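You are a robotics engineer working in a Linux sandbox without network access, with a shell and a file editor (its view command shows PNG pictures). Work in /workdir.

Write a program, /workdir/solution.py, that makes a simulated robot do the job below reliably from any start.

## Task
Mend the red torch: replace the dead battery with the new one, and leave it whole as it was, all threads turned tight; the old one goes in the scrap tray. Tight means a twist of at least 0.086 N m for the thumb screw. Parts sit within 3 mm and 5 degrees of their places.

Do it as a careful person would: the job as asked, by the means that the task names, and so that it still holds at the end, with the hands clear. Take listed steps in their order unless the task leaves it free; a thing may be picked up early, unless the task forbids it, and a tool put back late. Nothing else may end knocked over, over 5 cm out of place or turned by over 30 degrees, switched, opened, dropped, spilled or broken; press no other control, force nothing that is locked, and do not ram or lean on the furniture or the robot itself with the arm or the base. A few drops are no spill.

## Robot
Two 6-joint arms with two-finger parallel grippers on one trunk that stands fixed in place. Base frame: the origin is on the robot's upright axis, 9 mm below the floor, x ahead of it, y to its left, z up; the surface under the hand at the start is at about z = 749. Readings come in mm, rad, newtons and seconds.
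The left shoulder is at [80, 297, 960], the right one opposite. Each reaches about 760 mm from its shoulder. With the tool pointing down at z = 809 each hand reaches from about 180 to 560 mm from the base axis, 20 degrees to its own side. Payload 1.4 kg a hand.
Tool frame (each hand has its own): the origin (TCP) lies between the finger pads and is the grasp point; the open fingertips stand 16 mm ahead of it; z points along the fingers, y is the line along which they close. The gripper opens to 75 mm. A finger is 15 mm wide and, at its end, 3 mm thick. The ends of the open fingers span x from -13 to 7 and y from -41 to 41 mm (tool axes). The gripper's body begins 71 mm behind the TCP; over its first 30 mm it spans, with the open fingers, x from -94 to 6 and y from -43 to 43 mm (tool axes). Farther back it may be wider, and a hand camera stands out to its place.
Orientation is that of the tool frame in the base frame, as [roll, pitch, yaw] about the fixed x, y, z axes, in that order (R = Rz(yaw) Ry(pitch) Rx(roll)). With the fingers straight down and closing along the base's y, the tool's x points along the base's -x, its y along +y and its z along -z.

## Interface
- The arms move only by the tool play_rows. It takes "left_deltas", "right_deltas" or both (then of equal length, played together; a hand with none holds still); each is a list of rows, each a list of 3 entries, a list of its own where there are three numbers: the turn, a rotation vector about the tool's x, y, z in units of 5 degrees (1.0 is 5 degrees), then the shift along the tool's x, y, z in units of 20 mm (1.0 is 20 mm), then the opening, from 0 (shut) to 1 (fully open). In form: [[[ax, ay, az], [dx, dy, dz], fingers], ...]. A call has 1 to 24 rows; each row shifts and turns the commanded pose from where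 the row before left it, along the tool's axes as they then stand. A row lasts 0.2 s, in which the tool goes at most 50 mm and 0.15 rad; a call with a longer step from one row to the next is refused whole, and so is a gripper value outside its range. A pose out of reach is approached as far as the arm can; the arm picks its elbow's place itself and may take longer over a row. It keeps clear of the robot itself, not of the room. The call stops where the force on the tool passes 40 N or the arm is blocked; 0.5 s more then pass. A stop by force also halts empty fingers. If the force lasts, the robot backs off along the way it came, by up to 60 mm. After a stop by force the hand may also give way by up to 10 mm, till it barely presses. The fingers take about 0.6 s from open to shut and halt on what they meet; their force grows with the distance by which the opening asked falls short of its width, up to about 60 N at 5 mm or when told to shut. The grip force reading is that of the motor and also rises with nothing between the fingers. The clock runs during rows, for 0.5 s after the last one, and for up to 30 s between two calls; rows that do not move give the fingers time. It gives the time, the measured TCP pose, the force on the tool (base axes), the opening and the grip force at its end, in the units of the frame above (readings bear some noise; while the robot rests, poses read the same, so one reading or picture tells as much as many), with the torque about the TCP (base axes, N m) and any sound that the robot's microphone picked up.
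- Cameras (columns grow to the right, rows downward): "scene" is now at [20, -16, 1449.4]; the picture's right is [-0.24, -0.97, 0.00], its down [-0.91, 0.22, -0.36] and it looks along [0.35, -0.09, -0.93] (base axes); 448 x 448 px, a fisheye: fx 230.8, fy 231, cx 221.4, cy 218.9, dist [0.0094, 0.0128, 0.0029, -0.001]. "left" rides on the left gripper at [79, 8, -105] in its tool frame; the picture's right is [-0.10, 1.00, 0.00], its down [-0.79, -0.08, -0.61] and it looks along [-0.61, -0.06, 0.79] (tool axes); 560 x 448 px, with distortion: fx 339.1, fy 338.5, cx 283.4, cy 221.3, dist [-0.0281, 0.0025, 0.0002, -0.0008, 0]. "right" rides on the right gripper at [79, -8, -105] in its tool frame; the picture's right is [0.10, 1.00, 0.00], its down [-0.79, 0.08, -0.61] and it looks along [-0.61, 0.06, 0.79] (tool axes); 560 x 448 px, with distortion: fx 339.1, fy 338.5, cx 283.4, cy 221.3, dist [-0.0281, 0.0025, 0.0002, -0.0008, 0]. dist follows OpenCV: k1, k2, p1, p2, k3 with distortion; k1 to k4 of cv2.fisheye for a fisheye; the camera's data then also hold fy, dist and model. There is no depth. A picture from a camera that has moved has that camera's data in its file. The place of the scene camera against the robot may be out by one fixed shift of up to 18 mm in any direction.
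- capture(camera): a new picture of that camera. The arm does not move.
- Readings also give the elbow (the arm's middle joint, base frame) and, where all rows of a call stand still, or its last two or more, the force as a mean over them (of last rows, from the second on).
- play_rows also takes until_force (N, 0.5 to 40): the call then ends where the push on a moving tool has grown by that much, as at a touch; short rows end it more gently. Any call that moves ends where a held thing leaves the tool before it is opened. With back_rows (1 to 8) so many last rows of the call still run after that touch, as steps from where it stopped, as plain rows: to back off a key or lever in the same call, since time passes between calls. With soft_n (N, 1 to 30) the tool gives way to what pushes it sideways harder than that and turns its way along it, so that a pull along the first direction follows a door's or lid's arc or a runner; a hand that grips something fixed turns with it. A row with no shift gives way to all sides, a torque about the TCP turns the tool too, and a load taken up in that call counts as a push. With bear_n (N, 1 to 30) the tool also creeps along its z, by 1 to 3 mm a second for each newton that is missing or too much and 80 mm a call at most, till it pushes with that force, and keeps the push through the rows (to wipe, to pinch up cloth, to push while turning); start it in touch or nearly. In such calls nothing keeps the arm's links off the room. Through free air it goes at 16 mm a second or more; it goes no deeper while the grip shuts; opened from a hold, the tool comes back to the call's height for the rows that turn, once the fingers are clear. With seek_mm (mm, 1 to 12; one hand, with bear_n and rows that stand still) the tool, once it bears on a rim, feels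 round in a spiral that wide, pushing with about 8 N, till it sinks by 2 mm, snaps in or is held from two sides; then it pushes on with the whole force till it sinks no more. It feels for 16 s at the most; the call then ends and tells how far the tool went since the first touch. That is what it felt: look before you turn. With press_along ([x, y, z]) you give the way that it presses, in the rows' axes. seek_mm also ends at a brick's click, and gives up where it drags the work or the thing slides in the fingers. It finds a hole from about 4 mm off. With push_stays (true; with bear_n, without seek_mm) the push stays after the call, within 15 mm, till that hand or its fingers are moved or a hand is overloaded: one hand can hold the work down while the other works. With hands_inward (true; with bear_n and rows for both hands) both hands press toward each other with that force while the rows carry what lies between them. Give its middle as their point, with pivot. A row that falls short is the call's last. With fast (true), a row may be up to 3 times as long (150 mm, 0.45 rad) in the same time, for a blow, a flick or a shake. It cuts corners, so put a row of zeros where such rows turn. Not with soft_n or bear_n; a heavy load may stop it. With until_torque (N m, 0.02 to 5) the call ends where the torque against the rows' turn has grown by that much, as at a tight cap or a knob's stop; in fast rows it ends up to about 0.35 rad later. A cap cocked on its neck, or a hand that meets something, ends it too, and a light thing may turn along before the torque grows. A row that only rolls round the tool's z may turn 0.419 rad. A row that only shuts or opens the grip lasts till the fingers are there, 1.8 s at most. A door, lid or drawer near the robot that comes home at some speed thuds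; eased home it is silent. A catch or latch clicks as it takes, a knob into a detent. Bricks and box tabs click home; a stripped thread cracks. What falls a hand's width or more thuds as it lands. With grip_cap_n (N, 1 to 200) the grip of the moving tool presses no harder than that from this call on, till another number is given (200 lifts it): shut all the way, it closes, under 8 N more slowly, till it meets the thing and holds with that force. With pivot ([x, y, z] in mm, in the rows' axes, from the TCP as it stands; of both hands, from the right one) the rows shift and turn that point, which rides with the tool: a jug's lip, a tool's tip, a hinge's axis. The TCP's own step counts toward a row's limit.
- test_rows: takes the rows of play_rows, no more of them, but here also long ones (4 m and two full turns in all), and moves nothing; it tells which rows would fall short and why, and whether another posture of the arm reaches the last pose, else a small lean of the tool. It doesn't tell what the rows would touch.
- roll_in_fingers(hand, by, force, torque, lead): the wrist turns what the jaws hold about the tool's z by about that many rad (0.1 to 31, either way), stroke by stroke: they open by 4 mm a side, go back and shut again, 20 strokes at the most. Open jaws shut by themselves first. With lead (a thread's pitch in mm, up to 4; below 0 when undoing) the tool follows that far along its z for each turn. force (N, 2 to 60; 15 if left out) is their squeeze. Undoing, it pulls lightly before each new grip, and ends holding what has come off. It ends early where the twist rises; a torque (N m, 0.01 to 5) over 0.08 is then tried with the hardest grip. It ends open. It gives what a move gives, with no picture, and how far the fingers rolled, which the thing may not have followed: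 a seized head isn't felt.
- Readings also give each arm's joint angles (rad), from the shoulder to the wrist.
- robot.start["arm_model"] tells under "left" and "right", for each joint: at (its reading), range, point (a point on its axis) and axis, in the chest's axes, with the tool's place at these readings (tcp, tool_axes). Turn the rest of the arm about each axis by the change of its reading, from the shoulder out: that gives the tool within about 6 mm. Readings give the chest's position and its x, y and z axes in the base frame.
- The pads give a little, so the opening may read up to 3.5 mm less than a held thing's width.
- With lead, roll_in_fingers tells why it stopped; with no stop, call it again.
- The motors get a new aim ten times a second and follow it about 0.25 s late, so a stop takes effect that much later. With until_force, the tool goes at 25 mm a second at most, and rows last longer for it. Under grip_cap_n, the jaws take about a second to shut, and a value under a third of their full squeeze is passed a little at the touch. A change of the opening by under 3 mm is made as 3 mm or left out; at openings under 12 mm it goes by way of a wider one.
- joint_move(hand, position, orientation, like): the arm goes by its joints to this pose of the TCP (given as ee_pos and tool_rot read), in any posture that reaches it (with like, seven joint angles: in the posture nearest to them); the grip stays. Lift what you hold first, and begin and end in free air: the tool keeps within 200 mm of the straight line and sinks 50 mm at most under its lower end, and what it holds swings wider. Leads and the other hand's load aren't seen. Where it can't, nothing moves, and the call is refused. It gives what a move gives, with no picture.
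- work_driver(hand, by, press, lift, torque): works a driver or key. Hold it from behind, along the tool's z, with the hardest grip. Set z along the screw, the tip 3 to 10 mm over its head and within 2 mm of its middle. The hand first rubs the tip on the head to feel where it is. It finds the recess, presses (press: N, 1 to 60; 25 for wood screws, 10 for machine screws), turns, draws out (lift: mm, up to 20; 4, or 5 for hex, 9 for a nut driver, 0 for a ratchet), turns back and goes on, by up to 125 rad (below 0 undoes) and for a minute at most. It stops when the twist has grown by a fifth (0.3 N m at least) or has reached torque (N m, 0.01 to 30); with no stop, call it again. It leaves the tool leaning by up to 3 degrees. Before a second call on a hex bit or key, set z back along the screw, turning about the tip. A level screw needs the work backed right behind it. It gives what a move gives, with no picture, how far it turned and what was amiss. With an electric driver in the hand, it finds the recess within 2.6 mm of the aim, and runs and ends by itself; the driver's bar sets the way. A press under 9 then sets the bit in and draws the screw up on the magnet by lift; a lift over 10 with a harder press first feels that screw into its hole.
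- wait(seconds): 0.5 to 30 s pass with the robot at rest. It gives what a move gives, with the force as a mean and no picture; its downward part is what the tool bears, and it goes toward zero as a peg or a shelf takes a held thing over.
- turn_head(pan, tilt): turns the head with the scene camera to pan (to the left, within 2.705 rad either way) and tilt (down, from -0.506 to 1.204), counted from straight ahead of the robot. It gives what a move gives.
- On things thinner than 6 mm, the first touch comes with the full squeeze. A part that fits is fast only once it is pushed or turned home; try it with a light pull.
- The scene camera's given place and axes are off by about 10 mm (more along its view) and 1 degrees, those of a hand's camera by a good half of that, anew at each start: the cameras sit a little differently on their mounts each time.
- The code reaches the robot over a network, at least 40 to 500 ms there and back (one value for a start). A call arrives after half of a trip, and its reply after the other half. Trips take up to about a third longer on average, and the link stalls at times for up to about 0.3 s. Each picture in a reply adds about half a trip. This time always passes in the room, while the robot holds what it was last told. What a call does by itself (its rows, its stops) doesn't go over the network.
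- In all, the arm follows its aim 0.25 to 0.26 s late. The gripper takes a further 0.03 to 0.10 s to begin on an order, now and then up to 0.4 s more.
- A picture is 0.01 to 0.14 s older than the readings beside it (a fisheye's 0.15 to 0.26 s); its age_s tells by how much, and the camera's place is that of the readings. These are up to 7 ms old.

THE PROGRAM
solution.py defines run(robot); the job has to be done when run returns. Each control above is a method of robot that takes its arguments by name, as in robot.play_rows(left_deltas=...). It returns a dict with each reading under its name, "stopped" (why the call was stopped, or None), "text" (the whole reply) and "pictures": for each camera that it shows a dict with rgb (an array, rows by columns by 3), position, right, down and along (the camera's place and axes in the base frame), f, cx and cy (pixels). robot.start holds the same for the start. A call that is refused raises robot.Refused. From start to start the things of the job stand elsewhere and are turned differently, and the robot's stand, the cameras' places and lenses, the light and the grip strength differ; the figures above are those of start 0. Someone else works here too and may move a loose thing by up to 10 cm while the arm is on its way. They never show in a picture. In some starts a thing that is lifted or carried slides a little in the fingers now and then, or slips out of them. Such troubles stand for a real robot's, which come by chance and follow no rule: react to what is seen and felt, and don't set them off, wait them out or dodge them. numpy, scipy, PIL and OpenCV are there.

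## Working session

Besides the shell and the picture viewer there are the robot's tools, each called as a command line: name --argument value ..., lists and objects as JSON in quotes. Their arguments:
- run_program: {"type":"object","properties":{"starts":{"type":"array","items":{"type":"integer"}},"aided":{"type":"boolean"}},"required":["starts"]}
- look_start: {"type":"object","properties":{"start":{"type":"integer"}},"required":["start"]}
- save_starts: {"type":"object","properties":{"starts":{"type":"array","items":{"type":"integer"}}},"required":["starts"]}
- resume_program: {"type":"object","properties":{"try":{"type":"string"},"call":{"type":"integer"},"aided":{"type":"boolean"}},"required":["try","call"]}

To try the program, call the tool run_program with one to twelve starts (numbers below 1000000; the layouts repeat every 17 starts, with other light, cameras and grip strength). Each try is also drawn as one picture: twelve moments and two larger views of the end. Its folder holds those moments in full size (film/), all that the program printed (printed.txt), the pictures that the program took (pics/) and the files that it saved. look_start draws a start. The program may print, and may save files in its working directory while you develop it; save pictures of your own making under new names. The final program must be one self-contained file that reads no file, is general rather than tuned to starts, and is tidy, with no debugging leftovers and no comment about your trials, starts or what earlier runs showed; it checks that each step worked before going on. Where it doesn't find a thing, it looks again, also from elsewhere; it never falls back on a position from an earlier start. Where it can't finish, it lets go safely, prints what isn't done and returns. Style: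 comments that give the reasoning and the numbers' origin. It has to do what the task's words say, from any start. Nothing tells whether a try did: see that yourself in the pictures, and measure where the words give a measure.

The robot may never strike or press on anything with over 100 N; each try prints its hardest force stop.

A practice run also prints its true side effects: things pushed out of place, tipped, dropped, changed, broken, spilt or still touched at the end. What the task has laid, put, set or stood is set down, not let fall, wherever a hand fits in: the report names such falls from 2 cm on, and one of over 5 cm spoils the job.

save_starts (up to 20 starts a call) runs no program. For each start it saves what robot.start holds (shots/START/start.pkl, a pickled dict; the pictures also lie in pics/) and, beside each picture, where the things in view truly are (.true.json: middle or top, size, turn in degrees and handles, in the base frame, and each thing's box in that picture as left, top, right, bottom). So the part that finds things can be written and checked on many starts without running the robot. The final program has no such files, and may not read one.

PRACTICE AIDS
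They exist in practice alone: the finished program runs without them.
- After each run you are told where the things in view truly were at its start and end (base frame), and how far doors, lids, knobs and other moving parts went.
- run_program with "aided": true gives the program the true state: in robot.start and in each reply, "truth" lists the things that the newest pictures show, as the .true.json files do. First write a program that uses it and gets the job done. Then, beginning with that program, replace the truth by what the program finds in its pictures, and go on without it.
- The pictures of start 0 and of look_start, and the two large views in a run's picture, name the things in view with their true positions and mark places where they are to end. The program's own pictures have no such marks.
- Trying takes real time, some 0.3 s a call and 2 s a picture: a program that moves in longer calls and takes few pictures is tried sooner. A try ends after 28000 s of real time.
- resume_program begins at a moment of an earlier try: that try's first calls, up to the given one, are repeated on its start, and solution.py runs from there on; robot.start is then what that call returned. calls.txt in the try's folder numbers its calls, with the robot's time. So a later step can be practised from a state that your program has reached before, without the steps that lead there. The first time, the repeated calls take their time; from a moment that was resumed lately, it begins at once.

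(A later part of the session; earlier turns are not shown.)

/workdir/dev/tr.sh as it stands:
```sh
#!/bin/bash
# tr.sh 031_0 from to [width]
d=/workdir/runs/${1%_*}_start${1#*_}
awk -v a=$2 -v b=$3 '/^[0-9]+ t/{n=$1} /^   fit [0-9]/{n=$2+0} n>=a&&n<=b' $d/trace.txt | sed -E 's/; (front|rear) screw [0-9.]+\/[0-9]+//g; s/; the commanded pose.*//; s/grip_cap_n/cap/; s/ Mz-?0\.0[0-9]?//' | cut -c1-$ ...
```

View /workdir/dev/m.png

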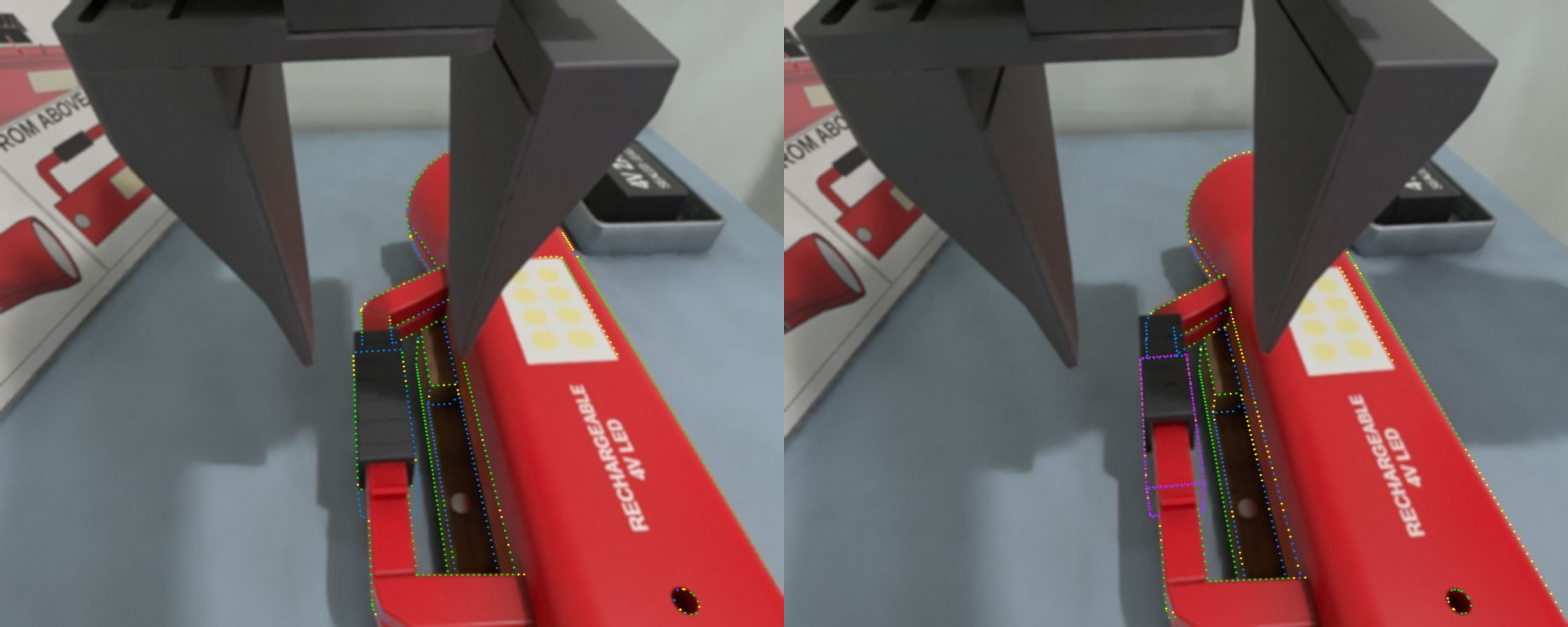

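```bash
cd /workdir && cat > dev/t.sh <<'E'
#!/bin/bash
/workdir/dev/tr.sh $1 $2 $3 400 | sed -E "s/[(),']//g; s/ t[0-9]+//; s/ +/ /g; s/cradle [0-9.]+\/[0-9]+ (\[[^]]*\]).*/cr \1/; s/ z[0-9.]+//; s/(^| |\[)(-?)0\./\1\2./g" | grep -v 'not in view cradle' | if [ -z "$R" ]; then sed -E "s/ r\[[^]]*\]//"; else cat; fi | cut -c1-${4:-120}
E
chmod +x dev/t.sh; dev/t.sh 064_118 428 440; sed -n 1,71p src/20_shapes.py
```

```text
 fit 428l .86 cr [-.1 1.2 -.7 .1 .0 .0]
429 L2 tip[-28.2 50.0 73.0] push[-.8 1.8 -5.1] Mz-0.44 o27.3 g0 
430 L2 tip[-28.4 50.0 71.8] push[-.8 1.7 -4.6] Mz-0.42 o27.3 g0 
431 L2 tip[-28.6 50.0 70.2] push[-.6 1.7 -4.2] Mz-0.59 o27.0 g0 
432 L2 tip[-28.9 50.3 69.3] push[-.5 1.7 -3.9] Mz-0.6 o27.0 g0 
433 L3 tip[-28.0 48.0 62.1] push[-.5 2.3 -7.8] Mz-0.76 o26.7 g0 
434 L2 tip[-27.5 46.6 57.4] push[-.7 2.4 -5.9] Mz-0.82 o26.4 g0 
435 L2 tip[-31.1 47.4 54.9] push[-.5 2.3 -4.9] Mz-0.8 o26.7 g0 
436 L2 tip[-32.2 47.6 54.2] push[-.4 2.2 -4.6] Mz-0.79 o26.7 g0 
437 L2 cap=30 tip[-37.9 54.9 51.9] push[.3 1.2 -3.7] Mz-0.5 o0.0 g37 
438 L2 tip[-39.3 49.2 52.1] push[.2 2.4 -3.8] Mz-0.57 o25.8 g0 
Trying to snap the handles clip on: the jaws didnt get hold of the clip.
 > at take_hold < fetch < fit_clip
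== SNAP 438 trouble 778 s
439 L2 tip[-38.9 50.1 52.7] push[.4 1.5 -4.0] Mz-0.75 o31.3 g0 
440 L2 tip[-55.4 62.8 78.9] push[2.6 -1.3 9.8] o33.6 g0 
 > slid 1.1
 > plan clip left 0 0 0 0 0 33 -34 62 -0
# ---------------------------------------------------------------------------------------------
# Shapes: every thing is a union of coloured convex solids, so its outline can be predicted
# for any camera and fitted to the edges of a picture.
# ---------------------------------------------------------------------------------------------

ANY, RED, DARK, PALE, METAL, YELLOW, WOOD, SHADE, MIRROR, UNSURE = range(10)


class Solid:
    """The convex hull of some points. 'outline' and 'creases' weigh its two kinds of edge in a
    fit; with both at 0 it only hides what lies behind it."""

    def __init__(self, points, colour, outline=1.0, creases=0.0):
        self.points = np.asarray(points, float)
        self.colour, self.outline, self.creases = colour, outline, creases


def box(xs, ys, zs, *style):
    return Solid(list(itertools.product(xs, ys, zs)), *style)


def ring(radius, corners=24):
    a = (np.arange(corners) + 0.5) * 2 * np.pi / corners
    # The corners stand out a little, so that the polygon straddles the circle.
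    return radius * (1 + (np.pi / corners) ** 2 / 3) * np.c_[np.cos(a), np.sin(a)]


def post(x, y, radius, zs, *style, corners=24):
    return Solid([(x + u, y + v, z) for z in zs for u, v in ring(radius, corners)], *style)


def hole(x, y, radius, z):
    """A hole's mouth in a face at the height z. Pegs are aimed at it, so its edge counts double."""
    return post(x, y, radius, (z + 0.02, z + 0.06), SHADE, 2, corners=16)


def prism(outline, zs, *style):
    return Solid([(x, y, z) for z in zs for x, y in outline], *style)


class Shape:
    def __init__(self, solids):
        self.solids = solids
        self.points = np.vstack([s.points for s in solids])
        planes, edges, self.first = [], [], []
        point_count = 0
        for k, solid in enumerate(solids):
            hull = ConvexHull(solid.points)
            # The hull comes in triangles; those in one plane make one face.
            equations = hull.equations * [1, 1, 1, 0.01]
            same = norm(equations[:, None] - equations[None]) < 1e-4
            kept, face = np.unique(same.argmax(1), return_inverse=True)
            face = face + len(planes)
            self.first.append(len(planes))
            planes.extend(hull.equations[kept])
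            for a, (corners, neighbours) in enumerate(zip(hull.simplices, hull.neighbors)):
                for c, b in enumerate(neighbours):
                    if face[a] < face[b]:
                        edges.append((*(np.delete(corners, c) + point_count), face[a], face[b], k))
            point_count += len(solid.points)
        self.planes, self.edges = np.array(planes), np.array(edges)
        self.first.append(len(planes))
        self.colour, self.outline, self.creases = (
            np.array([getattr(s, key) for s in solids]) for key in ("colour", "outline", "creases"))
        self.middle = np.array([(s.points.min(0) + s.points.max(0)) / 2 for s in solids])
        self.radius = np.array([norm(s.points - m).max() for s, m in zip(solids, self.middle)])
        # Points about 10 mm apart on its edges, for keeping it clear of other things.
        ends = self.points[self.edges[:, :2]]
        skin = np.vstack([np.linspace(a, b, int(norm(a - b) / 10) + 2) for a, b in ends])
        self.skin = skin[np.unique(np.floor(skin / 7), axis=0, return_index=True)[1]]
```

```bash
cd /workdir && R=1 dev/t.sh 064_118 422 428; R=1 dev/t.sh 064_118 441 446; python3 -c "
import cv2,numpy as np
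a=[cv2.imread(f) for f in ('runs/064_start118/fit_0428.jpg','runs/064_start118/fit_0442.jpg')]
cv2.imwrite('dev/m.png',cv2.resize(np.hstack(a),None,fx=.6,fy=.6,interpolation=cv2.INTER_AREA))"
```

```text
422 L2 tip[2.6 -.3 45.9] r[-.4 2.2 -.4] push[-.2 .0 -.1] o69.6 g0 
423 L2 tip[3.6 .9 89.9] r[-.4 2.5 -.3] push[-.2 -.1 .4] o69.6 g0 
 fit 424l .95 cr [-.2 .4 .6 .0 .1 .1]
 fit 424l .96 cover .96/361 [-.2 .4 .0 -.3 -.2 .2]
 > off seat cover True -.2 .4 .0 -.2 -.2 .2
== SNAP 424 11 cover back 749 s
 > plan clip left 0 0 0 0 0 33 -34 62 -0
425 L4 tip[-33.3 53.7 89.6] r[-.9 .2 -2.4] push[-.2 1.1 -1.1] o27.8 g0 
 fit 426l .87 cr [-.0 1.9 -.7 .3 .1 .2]
427 L2 tip[-29.0 51.3 77.1] r[-1.0 1.2 -2.0] push[-.6 1.7 -6.9] Mz-0.34 o27.3 g0 
 fit 428l .86 cr [-.1 1.2 -.7 .1 .0 .0]
441 L2 tip[-47.4 69.8 76.4] r[2.1 -2.6 -.4] push[1.7 -1.0 4.7] o27.3 g0 
 fit 442l .79 cr [-1.2 1.6 .0 .0 .0 -.0]
443 L1 tip[-37.2 65.1 61.9] r[.9 -.1 -.7] push[.1 -.2 -.7] Mz-0.2 o27.3 g0 
 fit 444l .72 cr [-.6 .5 -.3 -.0 .0 .0]
445 L1 tip[-36.5 64.6 60.9] r[.5 .0 -1.0] push[.2 -.1 -.4] Mz-0.14 o27.3 g0 
446 L1 tip[-36.1 64.5 59.8] r[.2 .1 -.7] push[.1 -.3 .2] Mz-0.12 o27.3 g0 
```

View /workdir/dev/m.png

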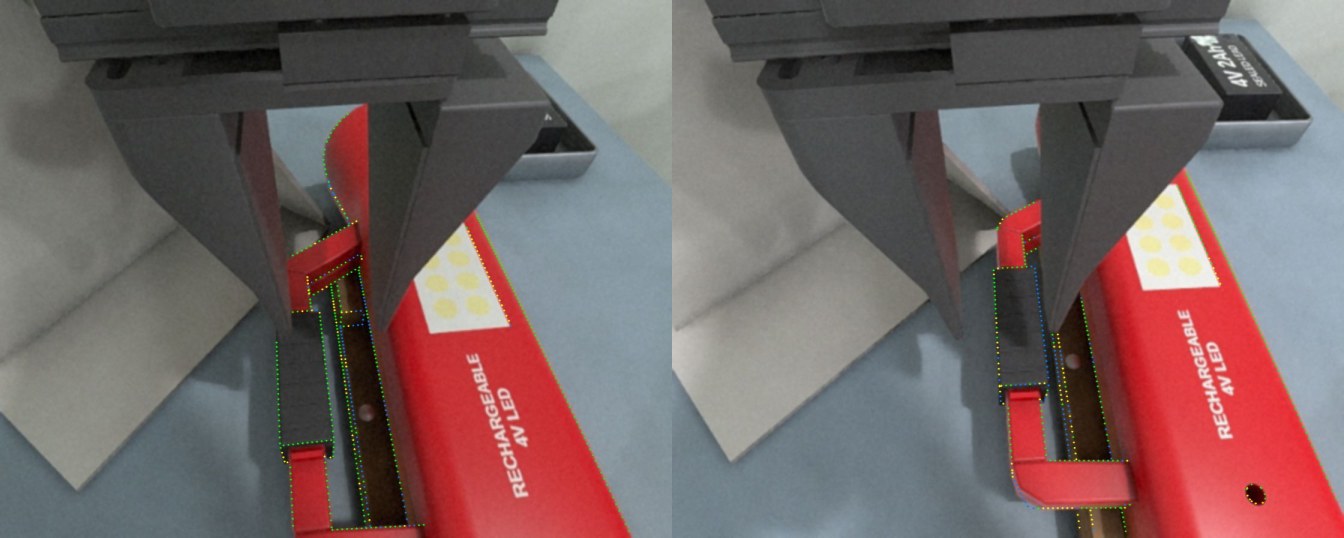

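```bash
cd /workdir && wc -l src/*.py && cat src/00* 2>/dev/null; cat src/10* src/15* src/20* src/25*
```

```text
   100 src/10_geometry.py
    67 src/15_kinematics.py
   107 src/20_shapes.py
   150 src/25_models.py
   297 src/30_pictures.py
   193 src/40_belief.py
   259 src/50_arms.py
   219 src/55_seeing.py
   140 src/60_planning.py
   185 src/70_handling.py
   164 src/80_screws.py
   125 src/85_opening.py
   103 src/87_closing.py
    93 src/88_recovery.py
    67 src/90_job.py
  2269 total
import contextlib
import functools
import itertools
from typing import NamedTuple

import cv2
import numpy as np
from scipy.optimize import lsq_linear
from scipy.spatial import ConvexHull
from scipy.spatial.transform import Rotation

# ---------------------------------------------------------------------------------------------
# Poses are 4 x 4 matrices, lengths are mm, angles are degrees unless a name says otherwise.
# ---------------------------------------------------------------------------------------------

DEG = np.pi / 180
UP = np.array([0.0, 0.0, 1.0])


def shift(x=0.0, y=0.0, z=0.0):
    T = np.eye(4)
    T[:3, 3] = x, y, z
    return T


def turn(axis, degrees):
    i, j = {"x": (1, 2), "y": (2, 0), "z": (0, 1)}[axis]
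    T = np.eye(4)
    T[i, i] = T[j, j] = np.cos(degrees * DEG)
    T[j, i] = np.sin(degrees * DEG)
    T[i, j] = -T[j, i]
    return T


def inv(T):
    out = np.eye(4)
    out[:3, :3] = T[:3, :3].T
    out[:3, 3] = -T[:3, :3].T @ T[:3, 3]
    return out


def from_vector(v):
    """The pose of six numbers: a shift in mm and a rotation vector in degrees."""
    T = shift(*v[:3])
    T[:3, :3] = cv2.Rodrigues(np.asarray(v[3:6], float) * DEG)[0]
    return T


def to_vector(T):
    return np.r_[T[:3, 3], Rotation.from_matrix(T[:3, :3]).as_rotvec() / DEG]


def apply(T, points):
    return np.asarray(points, float) @ T[:3, :3].T + T[:3, 3]


def between(A, B, share):
    """A pose on the straight way from A to B."""
    T = A @ from_vector(np.r_[0, 0, 0, to_vector(inv(A) @ B)[3:] * share])
    T[:3, 3] += (B[:3, 3] - A[:3, 3]) * share
    return T


def line(A, B, mm, degrees):
    """The straight way from A to B in steps no longer than given."""
    v = to_vector(inv(A) @ B)
    n = int(max(norm(v[:3]) / mm, norm(v[3:]) / degrees)) + 1
    return [between(A, B, (k + 1) / n) for k in range(n)]


def raised(T, height):
    return shift(0, 0, height) @ T


def bearing(v):
    return np.arctan2(v[1], v[0]) / DEG


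def yaw_of(T):
    return bearing(T[:, 0])


def lean_of(T):
    return np.arccos(np.clip(T[2, 2], -1, 1)) / DEG


def wrap(degrees):
    return (degrees + 180) % 360 - 180


def norm(v):
    return np.linalg.norm(v, axis=-1)


def unit(v):
    return v / (norm(v)[..., None] + 1e-12)


def ramp(v, zero, one):
    return np.clip((v - zero) / (one - zero), 0, 1)
# ---------------------------------------------------------------------------------------------
# Arm kinematics. Link lengths and joint ranges are those of robot.start["arm_model"].
# ---------------------------------------------------------------------------------------------

SIDE = {"left": 1, "right": -1}
WRIST = np.array([-44.0, 0.0, -166.33])  # where the last two axes meet, in the tool frame
UPPER_ARM, FOREARM, FOREARM_BEND = 264.0, np.hypot(245, 60), np.arctan2(60, 245) / DEG
JOINT_LOW = np.array([-148, -88, FOREARM_BEND + 3, -88, 2, -118])
JOINT_HIGH = np.array([173, 118, 150, 88, 178, 118])  # the elbow stops before the hand meets the shoulder
STIFFNESS = np.array([80, 80, 80, 10, 10, 10]) * DEG  # N m per degree, measured under known loads
FRICTION = np.array([0.1, 0.27, 0.15, 0.12, 0.16, 0.17])  # degrees by which a joint stops short
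LEAST_BEND = 17  # a straighter elbow gains only 5 mm of reach and is read up to 12 degrees wrong
FULL_OPENING = 75.0
TIP = 16.0  # the fingertips stand this far ahead of the TCP


def shoulder(hand):
    return np.array([60.0, 300.0 * SIDE[hand], 960.0])


def pointing(yaw, pitch=0.0, roll=0.0):
    """The tool pointing down, its camera looking toward 'yaw', the fingers swung that way by 'pitch'."""
    return turn("z", yaw) @ turn("y", -pitch) @ turn("x", roll) @ turn("y", 180)


def forward(hand, q):
    """The tool pose at joint angles q, and a point on each joint's axis and its direction."""
    s = SIDE[hand]
    chain = ((shoulder(hand), "z", -s, 0), ((20, 0, 0), "y", 1, 0), ((0, 0, UPPER_ARM), "y", 1, 90),
             ((245, 0, 60), "y", 1, 90), ((0, 0, -74), "x", s, 90), ((0, 0, 0), "z", s, 0))
    T, points, axes = np.eye(4), [], []
    for (link, axis, sign, zero), angle in zip(chain, q):
        T = T @ shift(*link) @ turn(axis, sign * (angle - zero))
        points.append(T[:3, 3])
        axes.append(sign * T[:3, "xyz".index(axis)])
    return T @ shift(*WRIST) @ turn("y", 180), np.array(points), np.array(axes)


def inverse(hand, T, least_bend=0.0):
    """Joint angles for one tool pose or many, and the mm by which the arm could stretch further.
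    Where that is below 0, the angles bring the wrist as near as it gets."""
    s, R = SIDE[hand], T[..., :3, :3]
    x, y, z = np.moveaxis(R @ WRIST + T[..., :3, 3] - shoulder(hand), -1, 0)
    azimuth = np.arctan2(y, x)
    cos, sin = np.cos(azimuth)[..., None], np.sin(azimuth)[..., None]
    ahead, aside = cos * R[..., 0, :] + sin * R[..., 1, :], cos * R[..., 1, :] - sin * R[..., 0, :]
    pitch = np.arctan2(-ahead[..., 2], -R[..., 2, 2])
    swing, roll = np.arcsin(np.clip(aside[..., 2], -1, 1)), np.arctan2(-aside[..., 0], aside[..., 1])
    out, up = np.hypot(x, y) - 20 + 74 * np.sin(pitch), z + 74 * np.cos(pitch)
    c = (out ** 2 + up ** 2 - UPPER_ARM ** 2 - FOREARM ** 2) / (2 * UPPER_ARM * FOREARM)
    bend = np.arccos(np.clip(c, -1, np.cos(least_bend * DEG)))
    q1 = (np.arctan2(out, up) - np.arctan2(FOREARM * np.sin(bend), UPPER_ARM + FOREARM * np.cos(bend))) / DEG
    q2 = bend / DEG + FOREARM_BEND
    q = [-s * azimuth / DEG, q1, q2, pitch / DEG + 180 - q1 - q2, 90 + s * swing / DEG, s * roll / DEG]
    return np.stack(q, -1), (UPPER_ARM + FOREARM) * np.cos(least_bend * DEG / 2) - np.hypot(out, up)


def jacobian(hand, q, point=0 * UP):
    """The shift and turn of a point of the tool for one degree of each joint."""
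    T, points, axes = forward(hand, q)
    return np.c_[np.cross(axes, apply(T, point) - points) * DEG, axes].T


def torques(hand, q, point):
    """The joints' torques in N m for each newton that acts on a point of the tool."""
    T, points, axes = forward(hand, q)
    return np.cross(axes, apply(T, point) - points) / 1000
# ---------------------------------------------------------------------------------------------
# Shapes: every thing is a union of coloured convex solids, so its outline can be predicted
# for any camera and fitted to the edges of a picture.
# ---------------------------------------------------------------------------------------------

ANY, RED, DARK, PALE, METAL, YELLOW, WOOD, SHADE, MIRROR, UNSURE = range(10)


class Solid:
    """The convex hull of some points. 'outline' and 'creases' weigh its two kinds of edge in a
    fit; with both at 0 it only hides what lies behind it."""

    def __init__(self, points, colour, outline=1.0, creases=0.0):
        self.points = np.asarray(points, float)
        self.colour, self.outline, self.creases = colour, outline, creases


def box(xs, ys, zs, *style):
    return Solid(list(itertools.product(xs, ys, zs)), *style)


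def ring(radius, corners=24):
    a = (np.arange(corners) + 0.5) * 2 * np.pi / corners
    # The corners stand out a little, so that the polygon straddles the circle.
    return radius * (1 + (np.pi / corners) ** 2 / 3) * np.c_[np.cos(a), np.sin(a)]


def post(x, y, radius, zs, *style, corners=24):
    return Solid([(x + u, y + v, z) for z in zs for u, v in ring(radius, corners)], *style)


def hole(x, y, radius, z):
    """A hole's mouth in a face at the height z. Pegs are aimed at it, so its edge counts double."""
    return post(x, y, radius, (z + 0.02, z + 0.06), SHADE, 2, corners=16)


def prism(outline, zs, *style):
    return Solid([(x, y, z) for z in zs for x, y in outline], *style)


class Shape:
    def __init__(self, solids):
        self.solids = solids
        self.points = np.vstack([s.points for s in solids])
        planes, edges, self.first = [], [], []
        point_count = 0
        for k, solid in enumerate(solids):
            hull = ConvexHull(solid.points)
            # The hull comes in triangles; those in one plane make one face.
            equations = hull.equations * [1, 1, 1, 0.01]
            same = norm(equations[:, None] - equations[None]) < 1e-4
            kept, face = np.unique(same.argmax(1), return_inverse=True)
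            face = face + len(planes)
            self.first.append(len(planes))
            planes.extend(hull.equations[kept])
            for a, (corners, neighbours) in enumerate(zip(hull.simplices, hull.neighbors)):
                for c, b in enumerate(neighbours):
                    if face[a] < face[b]:
                        edges.append((*(np.delete(corners, c) + point_count), face[a], face[b], k))
            point_count += len(solid.points)
        self.planes, self.edges = np.array(planes), np.array(edges)
        self.first.append(len(planes))
        self.colour, self.outline, self.creases = (
            np.array([getattr(s, key) for s in solids]) for key in ("colour", "outline", "creases"))
        self.middle = np.array([(s.points.min(0) + s.points.max(0)) / 2 for s in solids])
        self.radius = np.array([norm(s.points - m).max() for s, m in zip(solids, self.middle)])
        # Points about 10 mm apart on its edges, for keeping it clear of other things.
        ends = self.points[self.edges[:, :2]]
        skin = np.vstack([np.linspace(a, b, int(norm(a - b) / 10) + 2) for a, b in ends])
        self.skin = skin[np.unique(np.floor(skin / 7), axis=0, return_index=True)[1]]

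    def gap(self, points):
        """The distance to the nearest of the points: 40 at most, less near corners, below 0 inside."""
        outside = np.maximum(self.points.min(0) - points, points - self.points.max(0)).max(1)
        heights = points[outside < 40] @ self.planes[:, :3].T + self.planes[:, 3]
        return np.maximum.reduceat(heights, self.first[:-1], axis=1).min(initial=40)

    def cast(self, origin, rays):
        """Distance, colour and face normal where each unit ray first meets the shape."""
        distance = np.full(len(rays), np.inf)
        colour = np.full(len(rays), ANY)
        normal = np.zeros((len(rays), 3))
        to_middle = self.middle - origin
        near = norm(to_middle) ** 2 - (rays @ to_middle.T) ** 2 < self.radius ** 2
        for k in np.flatnonzero(near.any(0)):
            which = np.flatnonzero(near[:, k])
            planes = self.planes[self.first[k]:self.first[k + 1]]
            slope = rays[which] @ planes[:, :3].T + 1e-12
            t = -(planes[:, :3] @ origin + planes[:, 3]) / slope
            entries = np.where(slope < 0, t, -np.inf)
            enter, leave = entries.max(1), np.where(slope > 0, t, np.inf).min(1)
            hit = (enter < leave) & (enter > 0) & (enter < distance[which])
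            distance[which[hit]], colour[which[hit]] = enter[hit], self.colour[k]
            normal[which[hit]] = planes[entries[hit].argmax(1), :3]
        return distance, colour, normal


def cast(scene, rays):
    """Shape.cast for a list of (shape, its pose in the camera frame)."""
    distance = np.full(len(rays), np.inf)
    colour = np.full(len(rays), ANY)
    normal = np.zeros((len(rays), 3))
    for shape, T in scene:
        d, c, n = shape.cast(inv(T)[:3, 3], rays @ T[:3, :3])
        nearer = d < distance
        distance[nearer], colour[nearer], normal[nearer] = d[nearer], c[nearer], n[nearer] @ T[:3, :3].T
    return distance, colour, normal
# ---------------------------------------------------------------------------------------------
# The gripper and the things of the job. Dimensions were measured from many-view pictures.
# ---------------------------------------------------------------------------------------------

BOTH = np.array([-1.0, 1.0])


def camera_mount(hand):
    """The stated place of a hand camera in its tool frame."""
    s = SIDE[hand]
    right, along = unit(np.array([-0.0978 * s, 0.9952, 0])), unit(np.array([-0.6091, -0.0598 * s, 0.7908]))
    T = shift(79.26, 7.03, -103.7) if hand == "left" else shift(79.62, -7.62, -104.95)
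    T[:3, :3] = Rotation.from_matrix(np.c_[right, np.cross(along, right), along]).as_matrix()
    return T


def finger(with_rack):
    """One finger, its pad at y = 0 and its back toward +y. One of the two carries a rack on
    the camera's side."""
    kink = [(5.8, 0.33, -9.4), (-33.2, 0.9, -16.1), (-33.2, 5.9, -16.1), (6.87, 7.03, -12.4)]
    tip = [(x, y + t, z) for x, y, z in ((5.8, 0, 16), (-4.95, 0, 16), (-15.3, -0.2, 4)) for t in (0, 2.78)]
    back = [(6.7, 22.73, -50.1), (4.7, 24.43, -60.7)] if with_rack else [(6.8, 24.62, -54.3), (6.9, 24.54, -62.4)]
    out = [Solid(tip + kink, DARK), Solid(kink + back + [(5.8, 1, -61), (-75, 3.5, -63), (-75, 23.5, -63)], DARK)]
    if with_rack:
        out += [box((1.57, 7.95), (-33, 22), (-64.82, -72), DARK), box((-20, 9), (-36.5, 26), (-66, -80), UNSURE, 0)]
    return out


@functools.lru_cache(maxsize=None)
def gripper(hand, opening, with_edges):
    solids = [box((-94, 0.18), 42.6 * BOTH, (-71.03, -110), DARK)]
    for s in (1, -1):
        solids += [Solid((f.points + [0, opening / 2 + 0.41, 0]) * [1, s, 1], f.colour, f.outline)
                   for f in finger(s == SIDE[hand])]
    if not with_edges:
        solids = [Solid(f.points + 0.5 * np.sign(f.points - f.points.mean(0)), UNSURE, 0) for f in solids]
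    return Shape(solids)


@functools.lru_cache(maxsize=None)
def hand_points(hand, opening):
    """Points on the whole hand, from the fingertips to the wrist, for keeping it clear of things."""
    points = []
    for z in (16, 10, 4, -4, -12, -22, -34, -44, -52, -65):
        back, thickness = np.interp(z, (-52, -35, -16, 16), (-94, -55, -33, -5)), np.interp(z, (-50, -12, 4), (24, 7, 3))
        points += [(x, s * (opening / 2 + y), z) for x in np.linspace(back, 6, int(2 - back / 25))
                   for y in (0, thickness) for s in BOTH]
    points += itertools.product(np.linspace(-94, 6, 5), np.linspace(-43, 43, 4), (-71, -95))
    points += [(u - 44, v, z) for u, v in ring(30, 8) for z in (-130, -165, -200)]
    points += [(x, 0, -120) for x in (5, 30, 55)]  # the camera's rod, then its housing
    return np.vstack([points, apply(camera_mount(hand), box(11 * BOTH, 11 * BOTH, (-30, -4), DARK).points)])


# Middle and radius of balls round wrist, camera, gripper and fingers. They keep ahead of the
# robot's chest (base frame), which juts out under the shoulders, and short of the wall at the
# bench's end (cradle's frame).
HAND_BALLS = np.array([(*WRIST, 62), (85, 0, -125, 36), (-50, 0, -80, 58), (0, 0, -10, 50)])
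CHEST_Z, CHEST_X, WALL_X = (920, 970), (175, 148), 352

# The torch's frame lies in the plane where its two halves meet, on its axis and half way along
# it: x toward the lens, y toward the handle, z up.
SPLIT = 39.9  # the height of that plane over the table


def arch(x, half_width, height, corner):
    a = np.linspace(0, np.pi / 2, 7)
    return [(x, s * (half_width - corner + corner * np.cos(t)), height - corner + corner * np.sin(t))
            for s in BOTH for t in a] + [(x, s * half_width, 0) for s in BOTH]


def half_case():
    arches = [arch(-114, 27.9, 27.7, 11.7), arch(49.6, 27.9, 27.7, 11.7), arch(66.4, 31.1, 31.1, 31.1),
              arch(98.5, 38.6, 38.6, 38.6), arch(113.5, 38.8, 38.8, 38.8)]
    handle = ([(-100.5, 24), (-88.2, 24), (-86.1, 56), (-88.1, 67.6), (-98.5, 62.5)],
              [(-88.1, 56), (18.2, 56), (18.2, 67.6), (-88.1, 67.6)],
              [(33.3, 24), (48.7, 24), (24.3, 64.5), (18.2, 67.6), (13.8, 56)])
    return ([Solid(a + b, RED) for a, b in zip(arches, arches[1:])]
            + [prism(outline, (1.5, 9.2), RED) for outline in handle])


def battery_shape(colour, *extra):
    return Shape([box((-45.6, 33), 21.8 * BOTH, (0, 28.5), colour, 1, 1), box((33, 45.6), 21.8 * BOTH, (0, 28.5), DARK),
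                  *extra])


COVER_TOP, BLOCK_TOP, PEG = 27.7, 29.5, 8.5
SCREWS = {"front screw": shift(40, 0, -4.7), "rear screw": shift(-102, 0, -4.7)}  # their tips when tight
SOCKETS = {"front screw": shift(25, 0, 3), "rear screw": shift(-25, 0, 3)}  # and when they stand in the block
COVER = Shape(half_case() + [box((-32.3, 24.3), 15.2 * BOTH, (26.7, 27.8), PALE)]  # the window
              + [hole(*T[:2, 3], 2.5, COVER_TOP) for T in SCREWS.values()]
              + [box(-36 + s * np.array([26.5, 29]), (56, 68), (0, 13), RED, 0) for s in BOTH])
BODY = Shape([Solid(s.points * [1, 1, -1], RED) for s in half_case()] + [
    box((16, 36), (-30, -20), (-12, -3), UNSURE, 0),  # the switch
    Solid([(x, u, v) for x, r in ((60, 17), (80, 29), (100, 36), (114, 37)) for u, v in ring(r, 12)],
          UNSURE, 0),  # the reflector mirrors whatever is near
    box((-95.3, -81), 14 * BOTH, (-1, 12.5), RED, 0),  # the keeper's pillar and its two cheeks
    box((-95.3, -81), (11.5, 14), (12, 16.5), UNSURE, 0), box((-95.3, -81), (-11.5, -14), (12, 16.5), UNSURE, 0),
    box((14.3, 26.9), 21.2 * BOTH, (-1, 12.4), RED, 1, 1),  # the bulkhead with its white + and -
    box((17.1, 24.3), (16.3, 18.4), (12, 12.6), PALE), box((19.6, 21.7), (13.8, 21), (12, 12.6), PALE),
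    box((17.3, 23.9), (-16.3, -13), (12, 12.6), PALE)])
CRADLE = Shape([box((-125.9, 44), 40.7 * BOTH, (0, 15.9), WOOD, 1, 1),
                box((-125.9, -114.4), 29.5 * BOTH, (15.9, 28.9), WOOD, 1, 1)]
               + [box(xs, (29.5 * s, 40.7 * s), (15.9, 28.9), WOOD, 1, 1)
                  for s in BOTH for xs in ((-125.9, -83.8), (5.9, 44))])
BLOCK = Shape([box(40 * BOTH, 15 * BOTH, (0, BLOCK_TOP), WOOD, 1, 1)]
              + [hole(*T[:2, 3], 2.8, BLOCK_TOP) for T in SOCKETS.values()])
SCREW = Shape([post(0, 0, 8.85, (44.9, 45), METAL), post(0, 0, 8.85, (36, 44.9), MIRROR, 0.7),
               post(0, 0, 2, (0, 36), MIRROR, 0.7, corners=12)])
CLIP = Shape([box(25.85 * BOTH, 8.85 * BOTH, (0, 21), DARK, 1, 0.5)])
LAMP = Shape([box(26.5 * BOTH, 17 * BOTH, (0, 8.2), PALE, 1, 1)] + [hole(20.5, 10 * s, 2.13, 8.2) for s in BOTH])
KEEPER = Shape([box(18.1 * BOTH, 11 * BOTH, (0, 9.2), DARK, 1, 0.5), post(-11.3, 0, 2.8, (8, 9.3), UNSURE, 0, corners=12)])
BATTERY = battery_shape(YELLOW)
TERMINAL = np.array([40, 12, 28.5])  # the red dot on its top
DEAD_BATTERY = battery_shape(DARK, box((26, 47), (0, 23), (24, 31), UNSURE, 0))  # a crust on one terminal
TRAY = Shape([prism([(u + 59 * np.sign(u), v + 36.5 * np.sign(v)) for u, v in ring(7, 16)], (0, 24.6), METAL, 1, 1)])


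def placed(shape, T):
    return [Solid(apply(T, s.points), s.colour, s.outline, s.creases) for s in shape.solids]


CLIP_SEAT = shift(-36, 62, -8)
WHOLE_TORCH = Shape(CRADLE.solids + [solid for shape, T in ((BODY, shift()), (COVER, shift()), (CLIP, CLIP_SEAT),
                                                           *((SCREW, T) for T in SCREWS.values()))
                                     for solid in placed(shape, shift(0, 0, SPLIT) @ T)])


class Part(NamedTuple):
    """A part's frame lies in the middle of its foot. The jaws close along its y."""
    shape: Shape
    seat: np.ndarray  # its place in the torch's frame
    width: float
    weight: float  # N
    squeeze: float  # N
    grip: tuple  # x and z of the fingertips, chosen so that they clear the torch at the seat
    parking: tuple  # about where it waits on the bench
    offsets: tuple = (0,)  # how far short of 'grip' a stretched arm may take it


BATTERY_SEAT = shift(-34.2, 0, -17.1)
PARTS = {
    "body": Part(BODY, shift(), 55.8, 3.0, 55, (-15, -9), (0, 0)),
    "cover": Part(COVER, shift(), 55.8, 1.5, 30, (0, 5), (-280, 200)),
    "clip": Part(CLIP, CLIP_SEAT, 17.7, 0.1, 30, (0, 10), (0, -120)),
    "lamp": Part(LAMP, shift(-0.2, 0, 12.7), 33.8, 0.2, 30, (8, 2.5), (-110, 130)),
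    "keeper": Part(KEEPER, shift(-77.6, 0, 13.2), 21.6, 0.1, 40, (5, 2.5), (-150, 100)),
    "dead battery": Part(DEAD_BATTERY, BATTERY_SEAT, 43.6, 2.8, 50, (0, 19), (30, -140), (0, 12, 24, 33)),
    "new battery": Part(BATTERY, BATTERY_SEAT, 43.6, 2.8, 50, (0, 19), (30, -140), (0, 12, 24, 33)),
    **{name: Part(SCREW, T, 17, 0.1, 25, (0, 37), (-195, 0)) for name, T in SCREWS.items()},
}
```

```bash
cd /workdir && cat src/50* 
```

```text
# ---------------------------------------------------------------------------------------------
# Moving the arms
# ---------------------------------------------------------------------------------------------

class Trouble(Exception):
    """A step did not work out."""


class Space:
    """The things that a hand has to keep clear of: all but those named and what rides on them."""

    def __init__(self, belief, without):
        self.things = [(shape, inv(belief.pose(name)))
                       for name, shape in belief.shape.items() if not belief.rides_on(name, without)]

    def gap(self, points):
        return min((shape.gap(apply(T, points)) for shape, T in self.things), default=40)


class Arm:
    """One arm. It is told true poses in the cradle's frame and commands what leads there. Its
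    joints are springs, so a push is set by how far the command lies beyond the tool."""

    def __init__(self, rig, hand):
        self.rig, self.hand, self.belief = rig, hand, rig.belief
        self.command = self.read  # rows count from the last commanded pose
        self.jaws = FULL_OPENING
        self.lag = np.zeros(6)  # degrees by which the joints lately came to rest off their command
        self.lead = np.zeros(6)  # degrees by which they were last sent further against friction
        self.intent = self.pose, 0 * UP  # the pose and the push last asked for
        self.held, self.held_width = None, 0.0

    @property
    def read(self):
        return self.belief.read[self.hand]

    @property
    def pose(self):
        return self.belief.pose(self.hand)

    @property
    def base(self):
        return inv(self.belief.value["cradle"])

    @property
    def shoulder(self):
        return apply(self.base, shoulder(self.hand))

    @property
    def opening(self):
        return self.belief.opening[self.hand]

    @property
    def point(self):
        """What has to be in the right place, in the tool frame: the held part's foot or the fingertips."""
        return self.belief.value[self.held][:3, 3] if self.held else TIP * UP

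    def joints(self, T):
        return inverse(self.hand, inv(self.base) @ T @ inv(self.belief.value[self.hand]), LEAST_BEND)

    def room(self, T):
        """Degrees or mm left to the nearest limit, for one pose or many."""
        q, stretch = self.joints(T)
        q = np.stack([q, q - self.belief.value[self.hand + " offsets"]])  # true and as read
        balls = HAND_BALLS[:, :3] @ np.swapaxes(T[..., :3, :3], -1, -2) + T[..., None, :3, 3]
        x, _, z = np.moveaxis(apply(inv(self.base), balls), -1, 0)
        gaps = np.minimum(x - np.interp(z, CHEST_Z, CHEST_X), WALL_X - balls[..., 0]) - HAND_BALLS[:, 3]
        return np.min([np.minimum(q - JOINT_LOW, JOINT_HIGH - q).min((0, -1)), stretch, gaps.min(-1)], axis=0)

    def balls(self, T):
        """Middles and radii of balls that cover the arm, its hand and its load."""
        joints = apply(self.base, forward(self.hand, self.joints(T)[0])[1])
        links = np.linspace(joints[1:4], joints[2:5], 6).reshape(-1, 3)
        load = apply(T, self.belief.skin(self.held, self.hand)) if self.held else links[:0]
        return (np.vstack([apply(T, HAND_BALLS[:, :3]), links, load]),
                np.r_[HAND_BALLS[:, 3], np.full(len(links), 50), np.full(len(load), 30)])

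    def apart(self, T, other_pose):
        """The gap to the other arm."""
        (A, a), (B, b) = self.balls(T), self.rig.other(self).balls(other_pose)
        return (norm(A[:, None] - B) - a[:, None] - b).min()

    def give(self, q):
        """The degrees that each joint gives way for each newton that the fingertips exert."""
        return torques(self.hand, q, TIP * UP) @ self.base[:3, :3].T / STIFFNESS[:, None]

    def aim(self, T, push):
        """The joint angles to command so that the tool exerts the force 'push' at T."""
        # Where the arm is too short the tool leans: each degree brings the wrist about 4 mm nearer.
        point = apply(T, self.point)
        pivot = shift(*point) @ turn("z", bearing(point - self.shoulder))
        T = pivot @ turn("y", np.clip(self.joints(T)[1] / 4, -8, 0)) @ inv(pivot) @ T
        q = true = self.joints(T)[0]
        for _ in range(5):
            error = self.belief.misreading(self.hand, q)[0]
            q = np.clip(true - error, JOINT_LOW, JOINT_HIGH)
        if norm(q + error - true) > 0.01:
            # The other joints make up for one at its limit, at the cost of the tool's direction.
            J = jacobian(self.hand, true, self.point) * spread(1, 0.5)[:, None]
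            q = lsq_linear(J, J @ (true - error), (JOINT_LOW, JOINT_HIGH), "bvls").x
            if apply(self.base @ forward(self.hand, q + error)[0], self.point)[2] < min(point[2], 150) - 12:
                raise Trouble(f"the {self.hand} arm can't get there")
        return q - self.lag + self.give(q) @ (push + self.belief.load[self.hand] * UP)

    def strain(self):
        """How far the joints lie behind their command beyond lag, friction and load, and their give."""
        q = inverse(self.hand, self.read)[0]
        give = self.give(q)
        behind = inverse(self.hand, self.command)[0] - q + self.lag - self.lead - give[:, 2] * self.belief.load[self.hand]
        # A nearly straight elbow can bend by degrees without moving the tool, which is no strain.
        idle = unit(np.array([0, 1, -2, 1, 0, 0]))
        return behind - ramp(q[2] - FOREARM_BEND, 35, 20) * (behind @ idle) * idle, give

    @property
    def push(self):
        """The force that the tool exerts. The springs tell it far better than the motors do."""
        strain, give = self.strain()
        return np.linalg.lstsq(give, strain, rcond=None)[0]

    @property
    def twist(self):
        """The torque in N m that the tool exerts about the upright, clockwise from above. It winds
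        up the springs of shoulder and wrist in series."""
        wound = jacobian(self.hand, inverse(self.hand, self.read)[0]) @ self.strain()[0]
        return -wound[5] / (1 / STIFFNESS[0] + 1 / STIFFNESS[-1])

    def play(self, steps, **options):
        """Plays rows through a list of (command, opening)."""
        limits = (140, 25) if options.get("fast") else (48, 8.5)  # just under a row's
        starts = [self.command] + [T for T, _ in steps]
        steps = [(P, jaws) for start, (T, jaws) in zip(starts, steps) for P in line(start, T, *limits)]
        for first in range(0, len(steps), 24):
            rows, last = [], self.command
            for T, jaws in steps[first:first + 24]:
                v = to_vector(inv(last) @ T).round(5)
                rows.append([(v[3:] / 5).tolist(), (v[:3] / 20).tolist(), float(jaws) / FULL_OPENING])
                last = T
            self.command = last  #DEV
            reply = self.rig.call("play_rows", **{self.hand + "_deltas": rows}, **options)
            self.command, self.jaws = last, jaws
            if reply["stopped"] or "out of reach" in reply["text"]:
                # The robot then counts from where the tool has got to.
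                self.command, self.intent = self.read, (self.pose, 0 * UP)
                raise Trouble(f"the {self.hand} arm {reply['stopped'] or 'is out of reach'}")

    def drive(self, points, **options):
        """Goes through a list of (pose, push, opening). Each joint is sent further by what
        friction holds it back."""
        steps, last, self.lead = [], inverse(self.hand, self.read)[0], np.zeros(6)
        for T, push, jaws in points:
            q = self.aim(T, push)
            self.lead, last = np.clip(self.lead + 2 * (q - last), -FRICTION, FRICTION), q
            steps.append((forward(self.hand, np.clip(q + self.lead, JOINT_LOW, JOINT_HIGH))[0],
                          self.jaws if jaws is None else jaws))
        self.intent = points[-1][:2]
        self.play(steps, **options)

    def follow(self, poses, jaws=None):
        """Moves through free air, and learns the joints' lag from where they come to rest."""
        self.drive([(T, 0 * UP, jaws) for T in poses])
        self.lag = np.clip(self.lag - 0.35 * self.strain()[0], -2.5, 2.5)

    def move(self, T, mm=25.0, jaws=None):
        self.follow(line(self.pose, T, mm, 7), jaws)

    def settle(self, T, within=0.8, tries=4):
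        for _ in range(tries):
            miss = apply(self.pose - T, self.point)
            if norm(miss * [1, 1, 0.5]) < within:
                break
            self.move(T, 12)

    def press(self, T, push, mm=6.0, jaws=None, **options):
        """Moves in touch with something, to T or as far toward it as the force 'push' gets."""
        start, before = self.intent
        n = len(line(start, T, mm, 3)) + int(3 * norm(push - before) / mm)  # the arm gives about 3 mm a newton
        self.drive([(between(start, T, k / n), before + (push - before) * k / n, jaws) for k in range(1, n + 1)], **options)

    def grip(self, jaws, force=None):
        self.play([(self.command, jaws)] * 2, **({} if force is None else {"grip_cap_n": force}))

    def travel(self, goal, jaws=None):
        """To 'goal' with all joints turning evenly, which keeps them in range, and lifted just
        enough to clear the things: what slips out on the way has little height to fall."""
        jaws = self.jaws if jaws is None else jaws
        space, base, other_pose = Space(self.belief, [self.hand]), self.base, self.rig.other(self).pose
        points = [hand_points(self.hand, round(max(width, self.opening * bool(self.held)))) for width in (self.jaws, jaws)]
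        points = np.vstack(points + ([self.belief.skin(self.held, self.hand)] if self.held else []))

        def lift(T):
            X = apply(T, points)
            lowest = max(0, (self.rig.bench.headroom(X) - X[:, 2]).max())
            return next((h for h in lowest + np.arange(0, 150, 5) if space.gap(X + h * UP) > 15), 150)

        a, b = (inverse(self.hand, inv(base) @ T, LEAST_BEND)[0] for T in (self.pose, goal))
        n = int(max(np.abs(b - a).max() / 7, np.abs(b - a)[:3].max() / 4)) + 2
        way = [base @ forward(self.hand, q)[0] for q in np.linspace(a, b, n)]

        def drawn_in(by):
            return [shift(*by * share * unit((self.shoulder - T[:3, 3])[:2])) @ T
                    for share, T in zip(np.sin(np.linspace(0, np.pi, n)), way)]

        # The way bends in where the other arm is near, and out where the chest is.
        way = drawn_in(min(range(-120, 121, 40), key=lambda by: abs(by) / 400 + sum(
            ramp(self.apart(T, other_pose), 25, -50) + ramp(self.room(T), 0, -30) for T in drawn_in(by))))
        # Each lift begins a step early, lasts a step longer and then slopes off.
        steps = np.abs(np.arange(n)[:, None] - np.arange(n))
        lifts = (np.array([lift(T) for T in way]) - 20 * np.maximum(steps - 1, 0)).max(1)
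        if lifts[0] > 12:
            self.move(raised(way[0], lifts[0]))
        self.follow([raised(T, h) for T, h in zip(way[1:-1], lifts[1:])] + [raised(goal, lifts[-1])]
                    + line(raised(goal, lifts[-1]), goal, 25, 7), jaws)

    def view(self, point, distance, pitch=0.0, swing=0.0):
        """A pose from which the camera sees a point just short of the fingertips."""
        yaw = bearing(point - self.shoulder) + swing
        poses = []
        for lean in np.arange(pitch, 56, 5):
            T = turn("z", -swing) @ pointing(yaw, lean) @ turn("z", -swing)
            T = shift(*(point - apply(T @ camera_mount(self.hand), distance * unit(np.array([0, -0.25, 1]))))) @ T
            poses.append(raised(T, max(0, 130 - T[2, 3])))
        return poses[np.minimum(self.room(np.array(poses)), 8).argmax()]

    def look(self):
        return Picture(self.rig.call("capture", camera=self.hand)["pictures"][self.hand], self.hand)


class Rig:
    """The robot with its belief and with all that it has heard."""

    def __init__(self, robot):
        self.robot, self.readings, self.belief, self.sounds = robot, {}, Belief(), []
        self.note(robot.start)
        self.arms = self.left, self.right = Arm(self, "left"), Arm(self, "right")
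        self.bench, self.lost = Bench(), set()

    def note(self, reply):
        self.readings.update(reply)
        if reply.get("heard"):
            self.sounds.append(str(reply["heard"]))
        for hand in SIDE:
            T = shift(*self.readings[hand + "_ee_pos"])
            T[:3, :3] = Rotation.from_euler("xyz", self.readings[hand + "_tool_rot"]).as_matrix()
            self.belief.take_reading(hand, T, self.readings[hand + "_opening"])

    def call(self, control, **arguments):
        try:
            reply = getattr(self.robot, control)(**arguments)
        except self.robot.Refused as refusal:
            raise Trouble(f"{control} was refused: {refusal}") from refusal
        self.note(reply)
        dev_call(self, control, arguments, reply)  #DEV
        return reply

    def heard(self, sound):
        return any(sound in sounds for sounds in self.sounds)

    def other(self, arm):
        return self.right if arm is self.left else self.left
```

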